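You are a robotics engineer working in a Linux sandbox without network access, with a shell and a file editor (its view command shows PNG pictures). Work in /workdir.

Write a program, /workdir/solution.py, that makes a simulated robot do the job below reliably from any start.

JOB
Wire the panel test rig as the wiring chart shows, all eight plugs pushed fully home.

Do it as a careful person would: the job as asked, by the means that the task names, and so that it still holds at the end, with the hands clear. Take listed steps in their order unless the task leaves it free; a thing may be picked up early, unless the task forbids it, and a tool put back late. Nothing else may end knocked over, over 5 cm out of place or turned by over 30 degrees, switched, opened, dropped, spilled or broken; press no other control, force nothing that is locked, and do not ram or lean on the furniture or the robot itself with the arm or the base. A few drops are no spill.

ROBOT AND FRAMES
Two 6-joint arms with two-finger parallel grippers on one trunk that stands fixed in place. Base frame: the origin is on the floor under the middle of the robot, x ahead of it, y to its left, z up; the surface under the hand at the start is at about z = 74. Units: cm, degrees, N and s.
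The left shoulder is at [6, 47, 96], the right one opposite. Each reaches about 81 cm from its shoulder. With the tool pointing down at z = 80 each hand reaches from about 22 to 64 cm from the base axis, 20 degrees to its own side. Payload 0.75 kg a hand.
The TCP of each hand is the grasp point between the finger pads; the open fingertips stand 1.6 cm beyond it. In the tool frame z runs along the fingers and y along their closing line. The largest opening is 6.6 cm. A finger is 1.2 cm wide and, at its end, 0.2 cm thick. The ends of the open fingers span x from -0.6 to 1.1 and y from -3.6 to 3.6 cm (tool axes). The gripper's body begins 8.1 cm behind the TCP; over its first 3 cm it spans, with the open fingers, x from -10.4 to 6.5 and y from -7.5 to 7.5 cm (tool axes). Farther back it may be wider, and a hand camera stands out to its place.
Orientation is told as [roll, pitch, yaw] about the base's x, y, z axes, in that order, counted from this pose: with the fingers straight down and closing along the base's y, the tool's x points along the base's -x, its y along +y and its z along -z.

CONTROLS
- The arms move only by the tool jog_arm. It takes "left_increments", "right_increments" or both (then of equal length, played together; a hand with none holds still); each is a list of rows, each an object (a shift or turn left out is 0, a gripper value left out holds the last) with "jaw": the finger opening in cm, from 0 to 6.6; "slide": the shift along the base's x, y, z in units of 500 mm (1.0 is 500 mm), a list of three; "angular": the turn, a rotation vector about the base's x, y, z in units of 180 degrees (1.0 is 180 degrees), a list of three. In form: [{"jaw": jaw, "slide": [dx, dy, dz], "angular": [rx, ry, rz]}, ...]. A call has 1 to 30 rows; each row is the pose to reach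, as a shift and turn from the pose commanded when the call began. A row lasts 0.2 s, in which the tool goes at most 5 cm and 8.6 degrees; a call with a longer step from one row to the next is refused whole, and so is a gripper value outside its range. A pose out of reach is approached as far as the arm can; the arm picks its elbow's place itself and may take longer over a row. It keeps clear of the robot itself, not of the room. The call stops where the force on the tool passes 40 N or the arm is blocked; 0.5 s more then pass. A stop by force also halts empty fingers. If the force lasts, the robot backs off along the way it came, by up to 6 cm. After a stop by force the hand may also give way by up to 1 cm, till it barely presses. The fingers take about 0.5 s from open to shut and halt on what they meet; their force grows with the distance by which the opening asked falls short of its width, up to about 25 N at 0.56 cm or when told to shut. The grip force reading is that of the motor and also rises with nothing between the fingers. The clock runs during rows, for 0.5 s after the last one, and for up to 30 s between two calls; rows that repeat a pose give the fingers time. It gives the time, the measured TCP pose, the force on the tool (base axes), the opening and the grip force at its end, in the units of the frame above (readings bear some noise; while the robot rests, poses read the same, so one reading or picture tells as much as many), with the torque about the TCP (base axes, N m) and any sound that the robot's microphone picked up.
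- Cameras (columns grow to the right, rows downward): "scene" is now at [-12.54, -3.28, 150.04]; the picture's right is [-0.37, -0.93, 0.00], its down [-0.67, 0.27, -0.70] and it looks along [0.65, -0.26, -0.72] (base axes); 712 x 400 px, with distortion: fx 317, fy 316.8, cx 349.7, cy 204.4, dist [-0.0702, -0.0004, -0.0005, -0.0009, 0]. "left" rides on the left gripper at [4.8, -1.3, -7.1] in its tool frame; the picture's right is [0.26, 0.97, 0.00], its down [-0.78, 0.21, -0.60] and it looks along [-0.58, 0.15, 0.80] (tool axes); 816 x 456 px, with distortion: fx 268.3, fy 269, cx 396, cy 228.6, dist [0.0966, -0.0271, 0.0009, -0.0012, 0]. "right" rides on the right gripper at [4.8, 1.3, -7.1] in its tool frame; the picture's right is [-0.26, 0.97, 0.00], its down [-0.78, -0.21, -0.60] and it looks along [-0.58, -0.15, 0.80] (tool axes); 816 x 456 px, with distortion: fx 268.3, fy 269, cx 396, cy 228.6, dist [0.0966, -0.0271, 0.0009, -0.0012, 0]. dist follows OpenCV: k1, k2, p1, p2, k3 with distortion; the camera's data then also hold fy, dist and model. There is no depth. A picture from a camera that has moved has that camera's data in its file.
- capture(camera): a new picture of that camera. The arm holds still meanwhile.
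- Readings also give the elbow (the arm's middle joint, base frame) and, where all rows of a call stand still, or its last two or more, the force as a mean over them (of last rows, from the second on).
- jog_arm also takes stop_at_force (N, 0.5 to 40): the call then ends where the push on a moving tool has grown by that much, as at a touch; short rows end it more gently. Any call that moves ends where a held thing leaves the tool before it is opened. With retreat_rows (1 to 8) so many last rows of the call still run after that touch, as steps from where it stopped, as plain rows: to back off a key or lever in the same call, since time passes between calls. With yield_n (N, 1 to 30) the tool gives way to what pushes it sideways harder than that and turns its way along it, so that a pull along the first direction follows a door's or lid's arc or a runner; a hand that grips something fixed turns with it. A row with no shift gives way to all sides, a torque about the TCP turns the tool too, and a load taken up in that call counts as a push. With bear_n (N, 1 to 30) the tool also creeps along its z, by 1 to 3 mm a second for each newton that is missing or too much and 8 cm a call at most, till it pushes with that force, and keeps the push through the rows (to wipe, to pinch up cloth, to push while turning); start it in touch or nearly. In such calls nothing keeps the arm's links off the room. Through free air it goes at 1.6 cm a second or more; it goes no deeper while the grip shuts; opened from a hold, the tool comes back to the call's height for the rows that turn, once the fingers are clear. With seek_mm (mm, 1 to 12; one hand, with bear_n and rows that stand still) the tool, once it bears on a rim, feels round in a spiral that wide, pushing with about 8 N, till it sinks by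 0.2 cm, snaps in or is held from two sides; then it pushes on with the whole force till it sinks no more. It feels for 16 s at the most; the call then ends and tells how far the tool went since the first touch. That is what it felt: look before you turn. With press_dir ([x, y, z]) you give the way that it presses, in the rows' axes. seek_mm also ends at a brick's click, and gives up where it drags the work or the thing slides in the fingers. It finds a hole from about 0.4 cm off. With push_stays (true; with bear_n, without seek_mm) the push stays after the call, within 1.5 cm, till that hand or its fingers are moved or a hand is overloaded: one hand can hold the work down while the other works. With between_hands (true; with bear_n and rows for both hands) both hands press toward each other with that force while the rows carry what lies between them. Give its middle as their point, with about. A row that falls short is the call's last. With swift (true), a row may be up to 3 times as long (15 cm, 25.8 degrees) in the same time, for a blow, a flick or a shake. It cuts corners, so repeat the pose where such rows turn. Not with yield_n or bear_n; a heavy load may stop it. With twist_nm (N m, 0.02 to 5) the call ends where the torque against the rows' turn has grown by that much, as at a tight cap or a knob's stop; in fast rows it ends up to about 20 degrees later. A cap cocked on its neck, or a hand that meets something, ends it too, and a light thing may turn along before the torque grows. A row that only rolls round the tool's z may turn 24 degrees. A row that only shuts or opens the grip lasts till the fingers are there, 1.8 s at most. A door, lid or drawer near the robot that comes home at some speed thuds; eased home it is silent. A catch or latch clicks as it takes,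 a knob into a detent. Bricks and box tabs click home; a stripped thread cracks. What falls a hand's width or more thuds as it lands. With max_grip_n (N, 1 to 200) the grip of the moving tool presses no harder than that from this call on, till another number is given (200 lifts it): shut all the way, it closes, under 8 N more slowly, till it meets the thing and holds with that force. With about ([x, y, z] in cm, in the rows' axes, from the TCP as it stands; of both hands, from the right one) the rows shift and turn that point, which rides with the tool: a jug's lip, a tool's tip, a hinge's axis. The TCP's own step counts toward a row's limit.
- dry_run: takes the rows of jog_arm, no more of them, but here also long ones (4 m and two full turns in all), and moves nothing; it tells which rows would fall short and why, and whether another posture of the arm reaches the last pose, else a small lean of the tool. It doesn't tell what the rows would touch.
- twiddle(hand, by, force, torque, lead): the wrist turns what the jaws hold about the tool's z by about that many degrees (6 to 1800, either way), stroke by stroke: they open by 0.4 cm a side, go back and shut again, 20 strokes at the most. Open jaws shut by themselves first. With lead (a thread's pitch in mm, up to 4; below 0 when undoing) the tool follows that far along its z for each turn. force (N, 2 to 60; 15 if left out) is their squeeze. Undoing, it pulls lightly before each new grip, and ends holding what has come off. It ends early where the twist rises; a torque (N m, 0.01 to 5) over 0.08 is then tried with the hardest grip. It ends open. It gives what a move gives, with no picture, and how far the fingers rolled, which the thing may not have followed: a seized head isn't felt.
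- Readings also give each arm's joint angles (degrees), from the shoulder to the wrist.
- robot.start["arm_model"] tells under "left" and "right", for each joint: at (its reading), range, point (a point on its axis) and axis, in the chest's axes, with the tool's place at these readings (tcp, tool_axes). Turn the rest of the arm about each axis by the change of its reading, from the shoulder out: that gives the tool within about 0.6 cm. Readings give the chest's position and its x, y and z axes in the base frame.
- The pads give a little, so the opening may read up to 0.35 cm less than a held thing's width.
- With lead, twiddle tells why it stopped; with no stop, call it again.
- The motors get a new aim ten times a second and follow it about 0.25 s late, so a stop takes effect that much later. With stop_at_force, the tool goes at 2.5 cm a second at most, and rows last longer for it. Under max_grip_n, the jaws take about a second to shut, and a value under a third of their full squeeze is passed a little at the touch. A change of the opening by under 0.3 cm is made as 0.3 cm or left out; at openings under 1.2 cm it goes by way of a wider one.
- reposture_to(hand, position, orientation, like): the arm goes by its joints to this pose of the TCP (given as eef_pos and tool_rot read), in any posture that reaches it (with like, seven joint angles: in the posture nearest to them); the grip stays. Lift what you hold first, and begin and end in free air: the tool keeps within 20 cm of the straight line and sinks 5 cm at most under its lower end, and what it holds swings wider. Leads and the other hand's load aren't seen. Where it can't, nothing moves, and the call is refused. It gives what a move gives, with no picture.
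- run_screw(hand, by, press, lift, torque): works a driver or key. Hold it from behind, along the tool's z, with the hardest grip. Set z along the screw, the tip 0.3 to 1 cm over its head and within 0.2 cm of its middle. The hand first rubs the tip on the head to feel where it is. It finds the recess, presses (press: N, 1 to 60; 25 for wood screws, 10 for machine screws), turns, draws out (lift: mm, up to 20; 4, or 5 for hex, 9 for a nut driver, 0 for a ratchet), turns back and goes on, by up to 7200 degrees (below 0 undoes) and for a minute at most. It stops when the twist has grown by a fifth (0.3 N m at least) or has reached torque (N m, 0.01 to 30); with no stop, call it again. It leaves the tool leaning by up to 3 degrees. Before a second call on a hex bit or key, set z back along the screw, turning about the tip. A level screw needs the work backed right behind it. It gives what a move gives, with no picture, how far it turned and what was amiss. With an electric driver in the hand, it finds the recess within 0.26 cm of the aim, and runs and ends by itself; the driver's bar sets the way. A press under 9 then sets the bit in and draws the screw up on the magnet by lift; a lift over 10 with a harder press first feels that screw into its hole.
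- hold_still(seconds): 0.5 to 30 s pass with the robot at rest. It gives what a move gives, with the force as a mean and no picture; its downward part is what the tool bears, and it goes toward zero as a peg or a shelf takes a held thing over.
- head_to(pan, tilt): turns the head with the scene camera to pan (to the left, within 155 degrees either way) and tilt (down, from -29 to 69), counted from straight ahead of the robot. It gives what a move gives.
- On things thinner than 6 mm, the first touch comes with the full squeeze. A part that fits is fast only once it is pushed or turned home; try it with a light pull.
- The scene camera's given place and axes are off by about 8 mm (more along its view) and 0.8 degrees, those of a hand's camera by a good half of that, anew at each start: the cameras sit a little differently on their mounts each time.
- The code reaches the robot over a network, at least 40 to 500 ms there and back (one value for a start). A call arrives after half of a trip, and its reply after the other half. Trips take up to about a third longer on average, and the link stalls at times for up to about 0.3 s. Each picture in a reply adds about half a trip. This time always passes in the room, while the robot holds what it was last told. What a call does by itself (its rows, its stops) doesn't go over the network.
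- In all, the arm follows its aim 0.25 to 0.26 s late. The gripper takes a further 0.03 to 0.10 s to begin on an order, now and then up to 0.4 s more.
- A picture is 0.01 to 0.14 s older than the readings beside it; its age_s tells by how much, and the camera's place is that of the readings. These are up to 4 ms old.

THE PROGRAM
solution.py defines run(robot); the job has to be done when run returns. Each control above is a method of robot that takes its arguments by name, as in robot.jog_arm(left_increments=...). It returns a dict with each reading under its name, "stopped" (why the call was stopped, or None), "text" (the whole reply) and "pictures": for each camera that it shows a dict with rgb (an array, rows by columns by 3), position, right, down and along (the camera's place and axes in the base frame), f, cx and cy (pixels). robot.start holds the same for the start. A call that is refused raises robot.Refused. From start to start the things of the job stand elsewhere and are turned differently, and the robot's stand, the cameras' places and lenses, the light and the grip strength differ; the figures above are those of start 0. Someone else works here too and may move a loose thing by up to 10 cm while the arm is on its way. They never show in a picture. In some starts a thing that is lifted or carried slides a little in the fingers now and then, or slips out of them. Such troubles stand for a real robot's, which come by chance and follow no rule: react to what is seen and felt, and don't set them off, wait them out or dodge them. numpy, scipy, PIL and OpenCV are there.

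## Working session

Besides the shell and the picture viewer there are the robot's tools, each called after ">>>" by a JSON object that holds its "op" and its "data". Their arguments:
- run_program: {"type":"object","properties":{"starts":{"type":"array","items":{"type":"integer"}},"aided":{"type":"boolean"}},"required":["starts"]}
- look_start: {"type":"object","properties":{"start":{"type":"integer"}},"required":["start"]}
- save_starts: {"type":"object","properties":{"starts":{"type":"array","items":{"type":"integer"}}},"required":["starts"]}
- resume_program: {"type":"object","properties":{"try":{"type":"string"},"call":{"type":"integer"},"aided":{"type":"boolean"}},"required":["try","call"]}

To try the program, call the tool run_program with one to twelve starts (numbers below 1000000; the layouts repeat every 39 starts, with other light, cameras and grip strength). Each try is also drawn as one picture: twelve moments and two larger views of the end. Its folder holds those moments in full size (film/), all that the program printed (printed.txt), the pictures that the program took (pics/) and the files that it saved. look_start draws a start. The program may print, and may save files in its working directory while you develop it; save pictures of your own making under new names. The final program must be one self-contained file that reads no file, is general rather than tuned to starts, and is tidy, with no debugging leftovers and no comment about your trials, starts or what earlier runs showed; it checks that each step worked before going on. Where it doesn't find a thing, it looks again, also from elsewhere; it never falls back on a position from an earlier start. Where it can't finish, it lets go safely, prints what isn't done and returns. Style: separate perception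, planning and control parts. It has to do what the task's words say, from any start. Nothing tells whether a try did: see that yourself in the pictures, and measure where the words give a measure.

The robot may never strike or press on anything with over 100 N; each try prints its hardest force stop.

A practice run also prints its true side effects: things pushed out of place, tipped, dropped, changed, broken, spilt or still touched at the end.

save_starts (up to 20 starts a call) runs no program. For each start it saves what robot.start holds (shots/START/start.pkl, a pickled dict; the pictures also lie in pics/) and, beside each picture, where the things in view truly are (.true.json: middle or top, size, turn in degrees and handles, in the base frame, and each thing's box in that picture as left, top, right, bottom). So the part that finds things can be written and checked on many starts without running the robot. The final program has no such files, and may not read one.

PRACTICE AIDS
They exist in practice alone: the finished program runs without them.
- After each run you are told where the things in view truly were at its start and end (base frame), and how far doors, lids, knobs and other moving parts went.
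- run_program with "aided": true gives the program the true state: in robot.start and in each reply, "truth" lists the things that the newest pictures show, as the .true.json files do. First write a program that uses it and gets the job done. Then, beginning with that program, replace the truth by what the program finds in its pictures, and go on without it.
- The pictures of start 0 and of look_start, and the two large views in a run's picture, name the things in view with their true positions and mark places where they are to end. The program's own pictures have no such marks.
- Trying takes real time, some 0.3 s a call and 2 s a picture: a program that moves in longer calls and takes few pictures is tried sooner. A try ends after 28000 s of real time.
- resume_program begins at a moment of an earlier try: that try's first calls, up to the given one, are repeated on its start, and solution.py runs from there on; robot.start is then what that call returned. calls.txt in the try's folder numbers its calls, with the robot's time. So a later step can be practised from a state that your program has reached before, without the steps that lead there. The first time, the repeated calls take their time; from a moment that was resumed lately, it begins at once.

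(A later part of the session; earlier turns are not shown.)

>>> {"op": "run_program", "data": {"starts": [61,46,66,70,53,45], "aided": true}}

```text
start 61: the program ran to its end; ended at 601 s after 353 calls; force stops 0; side effects: none; picture: runs/021_start61/film.png
truly, at the start (base frame, cm): blue signal lead middle [23.7, 14.5, 75.3]; blue plug middle [33.8, 19.0, 75.6], turned -90.0 degrees; blue plug middle [33.8, 10.0, 75.6], turned -90.0 degrees; red power lead middle [23.7, -3.5, 75.3]; red plug middle [33.9, 1.0, 75.6], turned -90.0 degrees; red plug middle [33.9, -8.0, 75.6], turned -90.0 degrees; white lamp lead middle [23.7, -21.5, 75.3]; white plug middle [33.8, -17.0, 75.6], turned -90.0 degrees; white plug middle [33.8, -26.0, 75.6], turned -90.0 degrees; yellow keypad lead middle [23.7, -39.5, 75.3]; yellow plug middle [34.1, -35.0, 75.6], turned -90.0 degrees; yellow plug middle [34.1, -44.0, 75.6], turned -90.0 degrees; panel test rig middle [32.8, -12.5, 78.3], turned -90.0 degrees; wiring chart middle [63.8, -16.0, 87.3], turned -89.0 degrees
truly, at the end (base frame, cm): blue signal lead middle [30.7, -22.6, 76.5]; blue plug middle [40.4, -14.3, 78.2], turned -90.0 degrees; blue plug middle [40.4, -30.5, 78.2], turned -90.0 degrees; red power lead middle [30.9, 5.7, 76.4]; red plug middle [40.4, 15.0, 78.2], turned -90.0 degrees; red plug middle [40.4, -3.5, 78.2], turned -90.0 degrees; white lamp lead middle [30.7, -28.4, 76.6]; white plug middle [40.3, -19.7, 78.1], turned -90.0 degrees; white plug middle [40.4, -37.5, 78.2], turned -90.0 degrees; yellow keypad lead middle [30.5, -1.6, 76.6]; yellow plug middle [40.7, 5.0, 78.2], turned -90.0 degrees; yellow plug middle [40.6, -8.7, 78.2], turned -90.0 degrees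; panel test rig middle [32.8, -12.5, 78.3], turned -90.0 degrees
0.03 -0.01  0.  ] 
   #308 pic67 r like 0.854 ink 4.7 [ 0.02 -0.04  0.02  0.01  0.   -0.  ] 
#308 t=509 pic67 survey w(-6.2,-13.7,2,q1.0)
MOVE white right lean 20 (-6.19 -13.66 0.60 | -0.1 0.0 1.9) -> (0.00 -25.00 3.20 | 0.0 0.0 0.0) end 1
   #310 pic68 r like 0.988 ink 3.8 [-0.   -0.    0.08 -0.04  0.   -0.01] 
   hover (-6.26 -13.60 0.59 | -0.3 0.3 3.0) q0.99 TRUE (-1.45 -7.20 3.10|0 92) (-7.65 -13.70 0.60|3 90)
   #314 took gap 1.48 held [ 0.   -0.16  0.   -0.11  0.    0.  ]
   #317 pic69 r like 0.993 ink 2.1 [ 0.01  0.02 -0.02  0.02 -0.02  0.02] 
   heldfit q0.88
   held change [-0.    0.88  0.   -0.05  0.   -0.06] plug (-2.86 -25.00 2.67 | 0.1 1.5 -0.4) TRUE (-1.45 -7.20 3.10|0 92) (-4.15 -25.00 2.70|0 89)
   creep (-1.19 -25.14 3.08)   creep (-0.99 -25.05 3.20)   creep (-0.89 -25.03 3.17)   before press (-0.89 -25.03 3.17 | 0.0 0.1 -0.1) F 6
   #327 press True -0.79/7 -0.58/10 -0.54/15 -0.46/17 -0.11/15* -0.05/1 (-0.05 -25.01 3.23 | 0.0 -0.2 -0.2) 1.48
   #331 pic70 r like 0.985 ink 3.9 [ 0.07 -0.01 -0.02  0.02  0.   -0.03] 
   inspect white (0.02 -25.00 3.21 | 2.8 -0.3 0.2) q0.98 TRUE (-1.45 -7.20 3.10|0 92) (-1.35 -25.00 3.20|0 90)
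   #334 pic71 r like 0.977 ink 6.4 [-0.05  0.12 -0.05  0.01  0.01  0.03] 
   inspect red (0.01 8.99 3.20 | -2.0 0.0 -0.3) q1.00 TRUE (-1.35 27.50 3.20|0 90) (-1.35 9.00 3.20|0 90)
   #337 pic72 r like 0.981 ink 8.2 [-0.1   0.04 -0.01  0.01  0.03 -0.01] 
   inspect white (-0.08 -7.19 3.22 | 4.2 -0.4 0.4) q0.92 TRUE (-1.45 -7.20 3.10|0 92) (-1.35 -25.00 3.20|0 90)
   #340 pic73 r like 0.977 ink 7.9 [-0.05  0.23 -0.04  0.02  0.01  0.03] 
   inspect blue (-0.01 -18.00 3.20 | 0.5 0.0 -0.5) q1.00 TRUE (-1.35 -1.80 3.20|0 90) (-1.35 -18.00 3.20|0 91)
   #343 pic74 r like 0.974 ink 10.1 [ 0.1  -0.07 -0.01  0.02  0.02  0.01] 
   inspect blue (0.00 -1.81 3.20 | 0.5 -0.1 0.3) q1.00 TRUE (-1.35 -1.80 3.20|0 90) (-1.35 -18.00 3.20|0 91)
   #346 pic75 l like 0.991 ink 3.2 [-0.05 -0.09  0.09 -0.09 -0.09 -0.01] 
   inspect red (0.02 27.50 3.19 | 0.7 0.1 0.4) q1.00 TRUE (-1.35 27.50 3.20|0 90) (-1.35 9.00 3.20|0 90)
   #349 pic76 r like 0.991 ink 5.2 [ 0.02 -0.1   0.02  0.04 -0.01 -0.  ] 
   inspect yellow (0.01 17.49 3.20 | 12.5 0.0 -0.1) q1.00 TRUE (-1.05 17.50 3.20|0 90) (-1.15 3.80 3.20|0 90)
   #352 pic77 r like 0.971 ink 9.9 [-0.01 -0.03 -0.03 -0.02 -0.   -0.  ] 
   inspect yellow (0.02 3.80 3.20 | -0.6 0.0 -0.3) q1.00 TRUE (-1.05 17.50 3.20|0 90) (-1.15 3.80 3.20|0 90)
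All eight plugs are home.
calls 353 pics 77 cpu 40 time 600.5

start 46: the program ran to its end; ended at 703 s after 395 calls; force stops 0; side effects: none; picture: runs/021_start46/film.png
truly, at the start (base frame, cm): blue signal lead middle [24.9, 11.0, 75.3]; blue plug middle [35.1, 15.4, 75.6], turned -91.0 degrees; blue plug middle [35.0, 6.4, 75.6], turned -91.0 degrees; red power lead middle [24.7, -7.0, 75.3]; red plug middle [34.9, -2.6, 75.6], turned -91.0 degrees; red plug middle [34.8, -11.6, 75.6], turned -91.0 degrees; white lamp lead middle [24.5, -25.0, 75.3]; white plug middle [34.7, -20.6, 75.6], turned -91.0 degrees; white plug middle [34.6, -29.6, 75.6], turned -91.0 degrees; yellow keypad lead middle [24.2, -43.0, 75.3]; yellow plug middle [34.7, -38.6, 75.6], turned -91.0 degrees; yellow plug middle [34.6, -47.6, 75.6], turned -91.0 degrees; panel test rig middle [33.7, -16.1, 78.3], turned -91.0 degrees; wiring chart middle [62.7, -22.2, 87.3], turned -92.0 degrees
truly, at the end (base frame, cm): blue signal lead middle [31.9, -25.8, 76.5]; blue plug middle [41.8, -17.9, 78.2], turned -91.0 degrees; blue plug middle [41.4, -34.0, 78.2], turned -93.0 degrees; red power lead middle [32.8, 2.4, 76.4]; red plug middle [42.6, 11.4, 78.2], turned -91.0 degrees; red plug middle [42.1, -7.1, 78.2], turned -92.0 degrees; white lamp lead middle [31.8, -31.8, 76.7]; white plug middle [41.6, -23.3, 78.2], turned -92.0 degrees; white plug middle [41.2, -41.1, 78.2], turned -91.0 degrees; yellow keypad lead middle [32.2, -5.0, 76.6]; yellow plug middle [42.6, 1.4, 78.2], turned -91.0 degrees; yellow plug middle [42.2, -12.3, 78.2], turned -92.0 degrees; panel test rig middle [34.3, -15.9, 78.3], turned -91.0 degrees; wiring chart middle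 [62.7, -22.2, 87.3], turned -92.0 degrees
ite right lean 20 (-6.19 -13.72 0.60 | -0.0 0.0 1.3) -> (0.00 -25.00 3.20 | 0.0 0.0 0.0) end 1
   #347 pic72 r like 0.987 ink 4.3 [ 0.02 -0.02  0.03 -0.06 -0.01  0.  ] 
   hover (-6.24 -13.67 0.59 | -0.3 0.2 2.2) q1.00 TRUE (-1.52 -7.27 3.20|-1 90) (-7.71 -13.68 0.60|2 90)
   #351 took gap 1.48 held [ 0.    0.31  0.   -0.2   0.    0.04]
   #355 brace (-8.48 13.42 0.11 | -178.8 11.3 179.9) [-5.2 10.2 23.2]
   #357 pic73 r like 0.993 ink 1.6 [ 0.01 -0.02  0.05  0.02 -0.01  0.  ] 
   heldfit q0.94
   held change [-0.    0.5   0.   -0.05  0.   -0.02] plug (-2.51 -24.94 3.06 | 0.2 0.9 -0.2) TRUE (-1.52 -7.27 3.20|-1 90) (-4.01 -25.02 3.10|-1 90)
   creep (-1.17 -24.95 3.15)   creep (-0.99 -24.92 3.21)   creep (-0.89 -25.00 3.21)   before press (-0.89 -25.00 3.21 | -0.1 0.1 0.2) F 6
   #367 press True -0.81/8 -0.69/10 -0.53/13 -0.45/17 0.01/17* 0.01/4 (0.01 -24.99 3.23 | 0.2 -0.2 0.1) 1.48
   unbrace (-8.37 13.23 0.11 | -178.5 11.6 179.9) [-3.8  8.7 22.3]
   #373 pic74 r like 0.987 ink 3.3 [ 0.06  0.06 -0.05  0.02 -0.02  0.  ] 
   inspect white (0.02 -24.99 3.21 | 3.4 -0.3 0.3) q0.99 TRUE (-1.52 -7.27 3.20|-1 90) (-1.61 -25.08 3.20|0 90)
   #376 pic75 r like 0.981 ink 4.1 [-0.    0.12 -0.05 -0.01 -0.02 -0.01] 
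   inspect red (0.02 8.99 3.20 | -2.2 -0.0 -0.4) q1.00 TRUE (-1.13 27.44 3.20|0 91) (-1.30 8.93 3.20|-1 90)
   #379 pic76 r like 0.984 ink 5.9 [-0.08  0.02 -0.04  0.02  0.06  0.01] 
   inspect white (-0.03 -7.20 3.21 | 3.3 -0.3 0.3) q0.99 TRUE (-1.52 -7.27 3.20|-1 90) (-1.61 -25.08 3.20|0 90)
   #382 pic77 r like 0.982 ink 6.8 [-0.    0.17  0.08  0.   -0.01  0.04] 
   inspect blue (-0.04 -17.98 3.20 | 1.4 -0.2 -1.0) q1.00 TRUE (-1.42 -1.87 3.20|0 90) (-1.54 -17.97 3.20|-2 91)
   #385 pic78 r like 0.974 ink 6.5 [ 0.09 -0.06 -0.03  0.01  0.02 -0.03] 
   inspect blue (0.01 -1.82 3.20 | -0.2 0.1 0.0) q1.00 TRUE (-1.42 -1.87 3.20|0 90) (-1.54 -17.97 3.20|-2 91)
   #388 pic79 l like 0.994 ink 3.0 [-0.03 -0.07 -0.03 -0.11  0.03 -0.01] 
   inspect red (0.01 27.50 3.20 | 0.1 0.0 0.4) q1.00 TRUE (-1.13 27.44 3.20|0 91) (-1.30 8.93 3.20|-1 90)
   #391 pic80 r like 0.992 ink 4.3 [-0.07 -0.09 -0.04  0.    0.01 -0.04] 
   inspect yellow (0.01 17.49 3.20 | 12.2 0.0 -0.0) q1.00 TRUE (-0.95 17.44 3.20|0 90) (-1.11 3.74 3.20|-1 90)
   #394 pic81 r like 0.976 ink 6.5 [ 0.03 -0.01 -0.03 -0.01  0.01  0.  ] 
   inspect yellow (0.03 3.79 3.20 | -2.3 0.0 -0.2) q1.00 TRUE (-0.95 17.44 3.20|0 90) (-1.11 3.74 3.20|-1 90)
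All eight plugs are home.
calls 395 pics 81 cpu 44 time 702.6

start 66: the program ran to its end; ended at 644 s after 355 calls; force stops 0; side effects: none; picture: runs/021_start66/film.png
truly, at the start (base frame, cm): blue signal lead middle [24.0, 10.6, 75.3]; blue plug middle [34.0, 15.3, 75.6], turned -89.0 degrees; blue plug middle [34.3, 6.3, 75.6], turned -88.0 degrees; red power lead middle [24.4, -7.4, 75.3]; red plug middle [34.5, -2.7, 75.6], turned -89.0 degrees; red plug middle [34.7, -11.7, 75.6], turned -88.0 degrees; white lamp lead middle [24.9, -25.4, 75.3]; white plug middle [35.0, -20.6, 75.6], turned -89.0 degrees; white plug middle [35.2, -29.6, 75.6], turned -88.0 degrees; yellow keypad lead middle [25.4, -43.4, 75.3]; yellow plug middle [35.7, -38.6, 75.6], turned -89.0 degrees; yellow plug middle [35.9, -47.6, 75.6], turned -88.0 degrees; panel test rig middle [33.8, -16.2, 78.3], turned -89.0 degrees; wiring chart middle [63.9, -10.1, 87.3], turned -92.0 degrees
truly, at the end (base frame, cm): blue signal lead middle [31.9, -26.3, 76.5]; blue plug middle [41.4, -17.8, 78.2], turned -89.0 degrees; blue plug middle [41.8, -33.9, 78.2], turned -90.0 degrees; red power lead middle [31.4, 2.0, 76.4]; red plug middle [40.7, 11.5, 78.2], turned -88.0 degrees; red plug middle [41.2, -7.0, 78.2], turned -89.0 degrees; white lamp lead middle [32.2, -32.1, 76.6]; white plug middle [41.6, -23.2, 78.2], turned -88.0 degrees; white plug middle [42.0, -41.0, 78.1], turned -89.0 degrees; yellow keypad lead middle [31.2, -5.4, 76.5]; yellow plug middle [41.2, 1.5, 78.2], turned -88.0 degrees; yellow plug middle [41.5, -12.2, 78.2], turned -89.0 degrees; panel test rig middle [33.8, -16.2, 78.3], turned -89.0 degrees
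02  0.01] 
   #310 pic67 r like 0.867 ink 4.5 [ 0.07 -0.11 -0.03  0.02  0.02 -0.  ] 
#310 t=547 pic67 survey w(-6.4,-13.6,3,q0.9)
MOVE white right lean 20 (-6.36 -13.56 0.60 | -0.1 0.1 2.6) -> (0.00 -25.00 3.20 | 0.0 0.0 0.0) end 1
   #312 pic68 r like 0.986 ink 3.6 [-0.06 -0.    0.05  0.01 -0.02 -0.01] 
   hover (-5.87 -13.49 0.60 | -0.2 0.0 4.1) q0.71 TRUE (-1.27 -7.14 3.20|0 91) (-7.59 -13.53 0.60|4 90)
   #316 took gap 1.5 held [ 0.    0.3   0.   -0.19  0.   -0.11]
   #319 pic69 r like 0.991 ink 2.3 [ 0.11  0.06 -0.02  0.05  0.03 -0.02] 
   heldfit q0.86
   held change [ 0.04  0.83 -0.04 -0.61  0.    0.12] plug (-3.08 -24.96 3.19 | 0.0 1.4 -0.0) TRUE (-1.27 -7.14 3.20|0 91) (-4.08 -24.89 3.10|1 91)
   creep (-1.13 -25.08 3.10)   creep (-1.03 -25.03 3.22)   creep (-0.83 -25.08 3.19)   before press (-0.83 -25.08 3.19 | -0.0 0.2 0.2) F 11
   #329 press True -0.72/10 -0.68/12 -0.56/17 -0.46/20 -0.05/22* -0.07/6 (-0.07 -25.02 3.22 | -0.1 -0.4 -0.2) 1.5
   #333 pic70 r like 0.984 ink 4.6 [ 0.07  0.08  0.14 -0.04 -0.05 -0.02] 
   inspect white (-0.06 -24.99 3.21 | 3.2 -0.3 0.5) q0.95 TRUE (-1.27 -7.14 3.20|1 91) (-1.18 -24.94 3.10|0 92)
   #336 pic71 r like 0.971 ink 8.2 [-0.12 -0.04 -0.16  0.09  0.03  0.04] 
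   inspect red (0.00 8.99 3.20 | -1.8 0.1 -0.5) q1.00 TRUE (-1.57 27.58 3.20|1 90) (-1.39 9.07 3.20|0 91)
   #339 pic72 r like 0.976 ink 10.2 [ 0.    0.05 -0.03  0.    0.04  0.01] 
   inspect white (-0.00 -7.20 3.21 | 4.6 -0.4 0.2) q0.99 TRUE (-1.27 -7.14 3.20|1 91) (-1.18 -24.94 3.10|0 92)
   #342 pic73 r like 0.979 ink 7.8 [ 0.04  0.17  0.01  0.01 -0.    0.02] 
   inspect blue (-0.02 -17.99 3.20 | 1.2 -0.2 -1.0) q1.00 TRUE (-1.38 -1.73 3.20|0 90) (-1.26 -17.84 3.20|-1 91)
   #345 pic74 r like 0.970 ink 11.1 [ 0.03 -0.06 -0.02  0.04  0.02 -0.  ] 
   inspect blue (0.01 -1.81 3.20 | -0.1 0.0 0.2) q1.00 TRUE (-1.38 -1.73 3.20|0 90) (-1.26 -17.84 3.20|-1 91)
   #348 pic75 l like 0.991 ink 3.5 [-0.01 -0.12 -0.03 -0.1   0.03 -0.07] 
   inspect red (-0.00 27.51 3.20 | 1.5 -0.0 1.0) q1.00 TRUE (-1.57 27.58 3.20|1 90) (-1.39 9.07 3.20|0 91)
   #351 pic76 r like 0.966 ink 10.2 [ 0.01 -0.05 -0.08  0.05  0.    0.01] 
   inspect yellow (0.01 17.50 3.20 | 0.7 0.0 0.3) q1.00 TRUE (-1.24 17.57 3.20|1 90) (-1.18 3.87 3.20|0 90)
   #354 pic77 r like 0.964 ink 11.9 [-0.04 -0.    0.09 -0.04  0.01  0.  ] 
   inspect yellow (0.01 3.80 3.20 | -0.2 0.1 -0.1) q1.00 TRUE (-1.24 17.57 3.20|1 90) (-1.18 3.87 3.20|0 90)
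All eight plugs are home.
calls 355 pics 77 cpu 43 time 644.2

start 70: the program ran to its end; ended at 579 s after 343 calls; force stops 0; side effects: none; picture: runs/021_start70/film.png
truly, at the start (base frame, cm): blue signal lead middle [38.0, 10.6, 75.3]; blue plug middle [48.3, 14.9, 75.6], turned -91.0 degrees; blue plug middle [48.2, 5.9, 75.6], turned -91.0 degrees; red power lead middle [37.8, -7.5, 75.3]; red plug middle [48.0, -3.1, 75.6], turned -91.0 degrees; red plug middle [47.9, -12.1, 75.6], turned -91.0 degrees; white lamp lead middle [37.5, -25.4, 75.3]; white plug middle [47.7, -21.1, 75.6], turned -91.0 degrees; white plug middle [47.6, -30.1, 75.6], turned -91.0 degrees; yellow keypad lead middle [37.2, -43.4, 75.3]; yellow plug middle [47.7, -39.1, 75.6], turned -91.0 degrees; yellow plug middle [47.5, -48.1, 75.6], turned -91.0 degrees; panel test rig middle [46.7, -16.6, 78.3], turned -91.0 degrees
truly, at the end (base frame, cm): blue signal lead middle [44.4, -26.7, 76.5]; blue plug middle [54.3, -18.5, 78.2], turned -91.0 degrees; blue plug middle [54.0, -34.7, 78.2], turned -91.0 degrees; red power lead middle [45.1, 1.6, 76.4]; red plug middle [54.8, 10.8, 78.2], turned -90.0 degrees; red plug middle [54.5, -7.7, 78.2], turned -91.0 degrees; white lamp lead middle [44.4, -32.4, 76.6]; white plug middle [54.2, -23.9, 78.2], turned -91.0 degrees; white plug middle [53.9, -41.7, 78.2], turned -91.0 degrees; yellow keypad lead middle [44.6, -5.9, 76.7]; yellow plug middle [54.9, 0.8, 78.2], turned -91.0 degrees; yellow plug middle [54.6, -12.9, 78.2], turned -91.0 degrees; panel test rig middle [46.8, -16.6, 78.3], turned -91.0 degrees
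8 pic64 r like 0.855 ink 6.0 [ 0.04 -0.05 -0.07  0.01  0.01  0.  ] 
#298 t=487 pic64 survey y(-13.9,17.1,64,q0.5) w(-6.4,-13.6,3,q0.9)
MOVE white right lean 20 (-6.38 -13.58 0.60 | -0.1 0.0 2.5) -> (0.00 -25.00 3.20 | 0.0 0.0 0.0) end 1
   #300 pic65 r like 0.980 ink 3.8 [-0.07  0.01  0.06 -0.04  0.02  0.01] 
   hover (-6.44 -13.49 0.60 | -0.2 0.2 3.9) q1.00 TRUE (-1.42 -7.17 3.20|0 91) (-7.81 -13.58 0.60|4 90)
   #304 took gap 1.48 held [ 0.    0.31  0.   -0.21  0.   -0.07]
   #307 pic66 r like 0.990 ink 2.2 [ 0.08  0.06 -0.03  0.04 -0.01  0.04] 
   heldfit q0.87
   held change [ 0.    0.72  0.   -0.05  0.   -0.03] plug (-2.59 -25.08 2.71 | -0.1 1.1 -0.0) TRUE (-1.42 -7.17 3.20|0 91) (-3.91 -25.12 2.70|0 90)
   creep (-1.24 -24.96 3.12)   creep (-1.05 -25.11 3.15)   creep (-0.82 -24.99 3.20)   before press (-0.82 -24.99 3.20 | 0.0 0.2 -0.2) F 11
   #317 press True -0.77/8 -0.70/12 -0.55/14 -0.47/19 -0.04/13* -0.03/3 (-0.03 -24.99 3.22 | 0.2 -0.4 0.1) 1.48
   #321 pic67 r like 0.981 ink 3.6 [ 0.06  0.01  0.06 -0.   -0.05 -0.04] 
   inspect white (-0.02 -24.99 3.21 | 3.9 -0.4 0.5) q0.93 TRUE (-1.42 -7.17 3.20|0 91) (-1.41 -24.97 3.20|0 91)
   #324 pic68 r like 0.986 ink 6.5 [-0.03  0.07 -0.05  0.02  0.02  0.02] 
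   inspect red (0.02 8.99 3.19 | 12.6 0.1 -0.4) q1.00 TRUE (-1.43 27.54 3.20|1 90) (-1.41 9.03 3.20|0 91)
   #327 pic69 r like 0.976 ink 10.0 [ 0.01 -0.04 -0.01 -0.01  0.03 -0.01] 
   inspect white (0.01 -7.19 3.21 | 3.3 -0.4 0.2) q0.98 TRUE (-1.42 -7.17 3.20|0 91) (-1.41 -24.97 3.20|0 91)
   #330 pic70 r like 0.974 ink 7.5 [-0.04  0.12  0.01  0.03 -0.    0.01] 
   inspect blue (0.00 -18.00 3.20 | 0.5 -0.1 -0.1) q1.00 TRUE (-1.42 -1.77 3.20|0 90) (-1.44 -17.97 3.20|0 90)
   #333 pic71 r like 0.966 ink 10.7 [ 0.01 -0.04 -0.    0.01  0.02 -0.01] 
   inspect blue (0.02 -1.81 3.20 | 0.2 -0.0 0.1) q1.00 TRUE (-1.42 -1.77 3.20|0 90) (-1.44 -17.97 3.20|0 90)
   #336 pic72 l like 0.994 ink 5.7 [-0.03  0.22 -0.07 -0.04  0.01  0.03] 
   inspect red (0.02 27.49 3.19 | 0.9 0.1 0.6) q1.00 TRUE (-1.43 27.54 3.20|1 90) (-1.41 9.03 3.20|0 91)
   #339 pic73 r like 0.967 ink 11.4 [ 0.04 -0.01 -0.05  0.01  0.   -0.03] 
   inspect yellow (0.02 3.79 3.20 | -1.6 -0.1 -0.1) q1.00 TRUE (-1.15 17.54 3.20|0 90) (-1.22 3.84 3.20|0 90)
   #342 pic74 r like 0.988 ink 5.5 [-0.02 -0.1   0.01 -0.01  0.03  0.01] 
   inspect yellow (0.01 17.51 3.20 | 28.9 0.2 0.1) q1.00 TRUE (-1.15 17.54 3.20|0 90) (-1.22 3.84 3.20|0 90)
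All eight plugs are home.
calls 343 pics 74 cpu 39 time 578.6

start 53: the program ran to its end; ended at 646 s after 379 calls; force stops 0; side effects: none; picture: runs/021_start53/film.png
truly, at the start (base frame, cm): blue signal lead middle [33.7, 24.5, 75.3]; blue plug middle [43.8, 29.0, 75.6], turned -90.0 degrees; blue plug middle [43.8, 20.0, 75.6], turned -90.0 degrees; red power lead middle [33.7, 6.5, 75.3]; red plug middle [43.9, 11.0, 75.6], turned -90.0 degrees; red plug middle [43.9, 2.0, 75.6], turned -90.0 degrees; white lamp lead middle [33.7, -11.5, 75.3]; white plug middle [43.8, -7.0, 75.6], turned -90.0 degrees; white plug middle [43.8, -16.0, 75.6], turned -90.0 degrees; yellow keypad lead middle [33.7, -29.5, 75.3]; yellow plug middle [44.1, -25.0, 75.6], turned -90.0 degrees; yellow plug middle [44.1, -34.0, 75.6], turned -90.0 degrees; panel test rig middle [42.8, -2.5, 78.3], turned -90.0 degrees
truly, at the end (base frame, cm): blue signal lead middle [41.4, -12.2, 76.5]; blue plug middle [51.4, -4.1, 78.2], turned -91.0 degrees; blue plug middle [51.0, -20.3, 78.2], turned -92.0 degrees; red power lead middle [42.3, 16.1, 76.4]; red plug middle [52.1, 25.1, 78.2], turned -90.0 degrees; red plug middle [51.6, 6.7, 78.2], turned -92.0 degrees; white lamp lead middle [41.4, -18.0, 76.7]; white plug middle [51.2, -9.5, 78.2], turned -91.0 degrees; white plug middle [50.8, -27.3, 78.2], turned -91.0 degrees; yellow keypad lead middle [41.7, 8.6, 76.5]; yellow plug middle [52.1, 15.2, 78.2], turned -91.0 degrees; yellow plug middle [51.7, 1.5, 78.2], turned -91.0 degrees; panel test rig middle [43.9, -2.1, 78.3], turned -91.0 degrees
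ite right lean 20 (-6.27 -13.66 0.60 | 0.0 0.1 3.5) -> (0.00 -25.00 3.20 | 0.0 0.0 0.0) end 1
   #330 pic69 r like 0.986 ink 4.0 [ 0.02  0.04 -0.07 -0.05 -0.01 -0.01] 
   hover (-6.34 -13.60 0.59 | -0.1 0.2 3.7) q0.99 TRUE (-1.42 -7.27 3.20|0 91) (-7.81 -13.68 0.60|3 90)
   #334 took gap 1.48 held [ 0.    0.27  0.   -0.21  0.   -0.12]
   #338 brace (-8.59 13.75 0.21 | -179.6 10.4 -179.9) [-9.2  9.1 23.2]
   #340 pic70 r like 0.994 ink 2.3 [0.03 0.04 0.08 0.03 0.01 0.04] 
   heldfit q0.88
   held change [-0.    0.68  0.01  0.06  0.    0.01] plug (-2.40 -25.03 2.82 | -0.1 1.2 -0.0) TRUE (-1.42 -7.27 3.20|0 91) (-3.91 -25.12 2.80|0 90)
   creep (-1.29 -25.03 3.11)   creep (-0.94 -25.00 3.23)   creep (-0.77 -25.02 3.20)   before press (-0.77 -25.02 3.20 | -0.2 -0.1 -0.2) F 3
   #351 press True -0.77/6 -0.72/5 -0.70/9 -0.67/16 -0.43/16 -0.02/15* 0.01/-1 (0.01 -25.02 3.25 | 0.5 -0.7 0.1) 1.48
   unbrace (-8.41 13.64 0.22 | -179.4 10.7 -179.8) [-7.5  7.2 21.5]
   #357 pic71 r like 0.989 ink 2.5 [ 0.07  0.01 -0.04  0.02  0.03 -0.03] 
   inspect white (0.01 -24.99 3.21 | 3.4 -0.3 0.3) q0.99 TRUE (-1.52 -7.27 3.20|0 91) (-1.61 -25.08 3.20|0 90)
   #360 pic72 l like 0.977 ink 8.9 [-0.02  0.04 -0.   -0.06 -0.02 -0.07] 
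   inspect red (0.01 9.00 3.20 | 1.1 0.1 -0.2) q1.00 TRUE (-1.23 27.34 3.20|1 90) (-1.40 8.93 3.20|-1 90)
   #363 pic73 r like 0.990 ink 3.6 [-0.11  0.02 -0.13 -0.    0.03  0.01] 
   inspect white (-0.00 -7.20 3.21 | -0.4 -0.3 -0.1) q0.99 TRUE (-1.52 -7.27 3.20|0 91) (-1.61 -25.08 3.20|0 90)
   #366 pic74 r like 0.990 ink 4.8 [-0.01 -0.05  0.05 -0.02 -0.01 -0.  ] 
   inspect blue (-0.01 -17.99 3.20 | 0.2 -0.2 -0.4) q1.00 TRUE (-1.42 -1.87 3.20|0 90) (-1.53 -18.07 3.20|-1 91)
   #369 pic75 r like 0.980 ink 9.6 [-0.02  0.1  -0.03 -0.01 -0.   -0.01] 
   inspect blue (0.00 -1.81 3.20 | 0.9 -0.1 0.3) q1.00 TRUE (-1.42 -1.87 3.20|0 90) (-1.53 -18.07 3.20|-1 91)
   #372 pic76 l like 0.987 ink 5.8 [-0.19  0.07 -0.09  0.04  0.01 -0.02] 
   inspect red (-0.01 27.50 3.20 | 2.0 0.1 1.2) q1.00 TRUE (-1.23 27.34 3.20|1 90) (-1.40 8.93 3.20|-1 90)
   #375 pic77 r like 0.988 ink 7.6 [ 0.1  -0.09 -0.01  0.   -0.02  0.04] 
   inspect yellow (0.01 3.81 3.20 | 28.7 0.1 -0.1) q1.00 TRUE (-1.05 17.44 3.20|0 91) (-1.21 3.74 3.20|0 90)
   #378 pic78 l like 0.984 ink 7.7 [ 0.1   0.02  0.03 -0.01  0.02  0.  ] 
   inspect yellow (-0.00 17.51 3.20 | 2.3 0.0 0.3) q1.00 TRUE (-1.05 17.44 3.20|0 91) (-1.21 3.74 3.20|0 90)
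All eight plugs are home.
calls 379 pics 78 cpu 45 time 646.4

start 45: the program ran to its end; ended at 576 s after 344 calls; force stops 0; side effects: none; picture: runs/021_start45/film.png
truly, at the start (base frame, cm): blue signal lead middle [38.3, 5.2, 75.3]; blue plug middle [48.5, 9.5, 75.6], turned -91.0 degrees; blue plug middle [48.4, 0.5, 75.6], turned -91.0 degrees; red power lead middle [38.0, -12.9, 75.3]; red plug middle [48.3, -8.5, 75.6], turned -91.0 degrees; red plug middle [48.2, -17.5, 75.6], turned -91.0 degrees; white lamp lead middle [37.8, -30.8, 75.3]; white plug middle [48.0, -26.5, 75.6], turned -91.0 degrees; white plug middle [47.9, -35.5, 75.6], turned -91.0 degrees; yellow keypad lead middle [37.5, -48.8, 75.3]; yellow plug middle [48.0, -44.5, 75.6], turned -91.0 degrees; yellow plug middle [47.9, -53.5, 75.6], turned -91.0 degrees; panel test rig middle [47.0, -22.0, 78.3], turned -91.0 degrees; wiring chart middle [77.6, -27.1, 87.3], turned -83.0 degrees
truly, at the end (base frame, cm): blue signal lead middle [44.7, -32.4, 76.5]; blue plug middle [54.6, -23.9, 78.2], turned -90.0 degrees; blue plug middle [54.3, -40.1, 78.2], turned -90.0 degrees; red power lead middle [45.4, -3.6, 76.5]; red plug middle [55.0, 5.4, 78.2], turned -90.0 degrees; red plug middle [54.8, -13.1, 78.2], turned -91.0 degrees; white lamp lead middle [44.8, -37.8, 76.7]; white plug middle [54.5, -29.3, 78.2], turned -91.0 degrees; white plug middle [54.3, -47.1, 78.2], turned -91.0 degrees; yellow keypad lead middle [44.8, -11.3, 76.6]; yellow plug middle [55.1, -4.6, 78.2], turned -91.0 degrees; yellow plug middle [54.9, -18.3, 78.2], turned -91.0 degrees; panel test rig middle [47.1, -22.0, 78.3], turned -91.0 degrees
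4 r like 0.867 ink 6.9 [-0.   -0.03 -0.06  0.01 -0.    0.01] 
#298 t=483 pic64 survey y(-14.1,16.6,64,q0.6) w(-6.4,-13.6,2,q0.7)
MOVE white right lean 20 (-6.41 -13.61 0.60 | -0.0 0.0 1.7) -> (0.00 -25.00 3.20 | 0.0 0.0 0.0) end 1
   #300 pic65 r like 0.985 ink 3.7 [-0.    0.01  0.02 -0.04  0.01  0.01] 
   hover (-6.44 -13.51 0.60 | -0.3 0.1 3.3) q1.00 TRUE (-1.42 -7.17 3.20|0 91) (-7.81 -13.58 0.60|4 90)
   #304 took gap 1.51 held [ 0.    0.66  0.   -0.49  0.   -0.14]
   #307 pic66 r like 0.990 ink 2.2 [ 0.06  0.03  0.02  0.06 -0.    0.02] 
   heldfit q0.90
   held change [ 0.    0.51  0.    0.05  0.   -0.  ] plug (-2.51 -24.95 2.83 | 0.3 1.0 0.0) TRUE (-1.42 -7.17 3.20|0 91) (-3.81 -24.91 2.80|1 90)
   creep (-1.25 -25.00 3.26)   creep (-0.97 -25.07 3.14)   creep (-0.87 -25.01 3.20)   before press (-0.87 -25.01 3.20 | 0.3 0.1 0.0) F 5
   #318 press True -0.83/9 -0.70/10 -0.67/15 -0.55/18 -0.45/20 -0.03/17* 0.01/3 (0.01 -24.99 3.26 | 0.1 -0.6 0.0) 1.51
   #322 pic67 r like 0.985 ink 3.9 [-0.01 -0.03 -0.03  0.01 -0.02 -0.04] 
   inspect white (0.03 -25.00 3.21 | 3.2 -0.2 0.1) q0.99 TRUE (-1.42 -7.17 3.20|0 91) (-1.31 -24.97 3.20|0 89)
   #325 pic68 r like 0.971 ink 6.2 [-0.06  0.07 -0.03  0.01  0.01  0.02] 
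   inspect red (-0.00 8.99 3.20 | -1.6 -0.0 -0.6) q1.00 TRUE (-1.53 27.53 3.20|1 90) (-1.41 9.03 3.20|0 91)
   #328 pic69 r like 0.978 ink 9.3 [-0.02 -0.04  0.03 -0.02 -0.   -0.01] 
   inspect white (-0.05 -7.19 3.21 | 3.6 -0.3 0.4) q0.95 TRUE (-1.42 -7.17 3.20|0 91) (-1.31 -24.97 3.20|0 89)
   #331 pic70 r like 0.981 ink 7.3 [ 0.08  0.14 -0.05  0.06  0.02  0.04] 
   inspect blue (-0.03 -18.01 3.20 | 0.2 -0.0 0.3) q1.00 TRUE (-1.42 -1.77 3.20|1 90) (-1.44 -17.97 3.20|1 90)
   #334 pic71 r like 0.968 ink 9.1 [ 0.02  0.01  0.   -0.   -0.01 -0.01] 
   inspect blue (-0.00 -1.81 3.20 | -0.0 0.1 0.6) q1.00 TRUE (-1.42 -1.77 3.20|1 90) (-1.44 -17.97 3.20|1 90)
   #337 pic72 r like 0.994 ink 2.7 [-0.05 -0.21  0.04 -0.05  0.03 -0.05] 
   inspect red (0.03 27.50 3.19 | 28.6 0.3 0.4) q1.00 TRUE (-1.53 27.53 3.20|1 90) (-1.41 9.03 3.20|0 91)
   #340 pic73 r like 0.963 ink 12.7 [ 0.1   0.05 -0.05 -0.01 -0.01  0.03] 
   inspect yellow (-0.00 3.80 3.20 | -0.7 0.1 -0.0) q1.00 TRUE (-1.25 17.54 3.20|0 90) (-1.22 3.84 3.20|0 90)
   #343 pic74 r like 0.991 ink 5.2 [-0.05 -0.01  0.03  0.03 -0.   -0.01] 
   inspect yellow (0.01 17.49 3.20 | 11.7 0.0 -0.1) q1.00 TRUE (-1.25 17.54 3.20|0 90) (-1.22 3.84 3.20|0 90)
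All eight plugs are home.
calls 344 pics 74 cpu 40 time 576.1
```

```bash
cd /workdir && dev/brief.sh 021; ls runs/021_start61; 
```

```text
== 021_start45
 rR(-6,5,-0)![ok 6st 21N -0.00*] wR(-6,-5,-0)![ok 5st 16N -0.04*] bR/30(-6,22,-0)>(-13,9) bL/30(-6,31,14)>(-10,21)<pic23 like 0.789 ink 2.3><pic23 like 0.789 ink 2.3> bR(-13,9,-35)>(-5,-2) bR(-9,22,37)>(-5,3) bR(-5,-2,-11)![ok 7st 30N 0.07*] bR(-5,3,38)![ok 7st 24N 0.03*] rR/30(-6,13,-8)![ok 5st 22N 0.13*] yR(-7,-23,-1)>(-10,-9) yR(-6,-32,-22)>(-15,-18) yR(-10,-10,4)>(-15,9) yR(-15,-19,-39)![ok 8st 28N 0.04*] yR(-15,10,42)![ok 6st 26N 0.01*] wR(-6,-14,2)![ok 6st 20N 0.01*]
  All eight plugs are home.
  calls 344 pics 74 cpu 40 time 576.1

== 021_start46
 rR(-6,5,-0)![ok 6st 18N -0.05*] wR(-6,-4,0)![ok 7st 24N 0.05*] bL(-6,23,2)>(-8,18) bL(-6,32,-1)>(-8,23) bR(-7,18,-10)>(-5,-2) bR(-6,23,34)>(-5,3) bR(-5,-2,-11)![ok 6st 19N 0.04*] bR(-5,3,37)![ok 6st 20N 0.02*] rL(-6,13,-8)![ok 9st 23N 0.63]<insp -0.69 q1.00>
     #209 brace (-8.80 5.22 0.11 | 179.5 10.7 -179.8) [-7.3 -8.8 22.6]
[ok 9st 23N 0.07*]
     unbrace (-8.64 5.39 0.10 | 179.1 10.9 -180.0) [-4.8 -6.7 22.8]
 yR(-7,-23,-0)>(-10,-9) yR(-6,-32,-20)>(-8,-21) yR(-10,-9,31)>(-8,6) yR(-7,-21,-36)>(-8,1) yR(-8,5,15)![ok 5st 17N 0.04*] yR(-7,1,-29)!
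     #322 brace (-8.73 31.94 0.07 | -179.6 10.7 179.9) [-7.1  7.9 24.1]
[ok 7st 21N 0.06*]
     unbrace (-8.61 31.82 0.06 | -179.4 10.8 -179.9) [-5.7  6.3 22.8]
 wR(-6,-14,1)!
     #355 brace (-8.48 13.42 0.11 | -178.8 11.3 179.9) [-5.2 10.2 23.2]
[ok 5st 17N 0.01*]
     unbrace (-8.37 13.23 0.11 | -178.5 11.6 179.9) [-3.8  8.7 22.3]
  All eight plugs are home.
  calls 395 pics 81 cpu 44 time 702.6

== 021_start53
 rL(-6,4,-0)![ok 7st 24N 0.00*] wR(-6,-4,2)![ok 5st 19N -0.02*] bL(-6,22,-1)>(-13,9) bL(-6,32,10)>(-8,18) bL(-12,10,-36)>(-15,-2) bL(-7,17,3)>(-5,3) bR(-15,-2,-37)![ok 6st 22N 0.02*] bR(-5,4,38)![ok 6st 24N 0.02*] rL(-6,13,-8)![ok 7st 21N -0.01*] yR(-6,-23,0)>(-10,-9) yR(-7,-32,-21)>(-15,-18) yR(-10,-10,9)>(-15,9) yR(-15,-19,-38)![ok 6st 20N 0.03*] yL(-14,10,39)![ok 10st 28N 1.00]<insp -0.46 q1.00>
     #305 brace (-10.96 -9.91 0.03 | 179.4 11.1 179.4) [-6.2 -7.4 23.4]
[ok 7st 16N 0.07*]
     unbrace (-10.93 -9.84 0.05 | 179.1 11.2 179.3) [-5.8 -5.5 22.2]
 wR(-6,-14,4)!
     #338 brace (-8.59 13.75 0.21 | -179.6 10.4 -179.9) [-9.2  9.1 23.2]
[ok 6st 16N 0.01*]
     unbrace (-8.41 13.64 0.22 | -179.4 10.7 -179.8) [-7.5  7.2 21.5]
  All eight plugs are home.
  calls 379 pics 78 cpu 45 time 646.4

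== 021_start61
 rR(-6,4,-0)![ok 5st 20N -0.02*] wR(-6,-4,0)![ok 5st 17N -0.09*] bL/0(-6,22,-1)>(-13,9) bL(-6,32,13)>(-8,18) bR/0(-13,9,-36)>(-5,-2) bR(-6,18,19)>(-5,3) bR(-5,-2,-10)![ok 5st 20N 0.05*] bR(-5,3,38)![ok 6st 20N 0.03*] rL(-6,14,-4)![ok 7st 23N 0.04*] yR(-6,-23,-1)>(-10,-9) yR(-6,-32,-23)>(-8,-21) yR(-10,-9,32)>(-8,6) yR(-7,-21,-34)>(-8,1) yR(-8,5,14)![ok 6st 21N 0.01*] yR(-7,0,-31)![ok 6st 20N 0.01*] wR(-6,-14,2)![ok 5st 17N -0.05*]
  All eight plugs are home.
  calls 353 pics 77 cpu 40 time 600.5

== 021_start66
 rR(-6,5,-0)![ok 6st 20N -0.03*] wR(-6,-4,0)![ok 4st 14N -0.03*] bL(-6,22,-0)>(-13,9) bL(-6,32,12)>(-8,18) bR(-12,10,-36)>(-5,-3) bR(-6,18,23)>(-5,3) bR(-5,-4,-10)![ok 6st 19N 0.02*] bR(-4,3,37)![ok 6st 20N -0.00*] rL(-6,13,-9)![ok 7st 18N -0.00*] yR(-7,-23,-1)>(-10,-9) yR(-6,-32,-22)>(-8,-21) yR(-10,-9,28)>(-8,6) yR(-7,-21,-36)>(-8,1) yR(-8,5,14)![ok 7st 23N -0.02*] yR(-7,0,-32)![ok 6st 18N -0.05*] wR(-6,-14,3)!<hover 0.71><held 1deg -0.61 0.12>[ok 5st 22N -0.07*]
  All eight plugs are home.
  calls 355 pics 77 cpu 43 time 644.2

== 021_start70
 rR(-6,5,0)![ok 6st 20N 0.03*] wR(-6,-4,-0)![ok 6st 23N -0.02*] bL/30(-6,22,-1)>(-15,10) bL(-7,32,12)>(-10,18) bR(-15,10,-38)>(-5,-3) bR(-8,19,23)>(-5,3) bR(-5,-3,-12)![ok 6st 23N 0.05*] bR(-5,3,37)!<heldfit q0.57>[ok 6st 24N 0.02*] rL/30(-6,14,-3)![ok 6st 23N 0.11*] yR(-7,-23,-1)>(-10,-9) yR(-7,-32,-22)>(-15,-18) yR(-10,-10,3)>(-15,9) yR(-15,-18,-39)![ok 7st 24N 0.01*] yR(-15,11,42)![ok 6st 23N 0.04*] wR(-6,-14,2)![ok 5st 19N -0.03*]
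  All eight plugs are home.
  calls 343 pics 74 cpu 39 time 578.6

calls.txt
film
film.png
log.pkl
pics
printed.txt
solution.py
views.pkl
```

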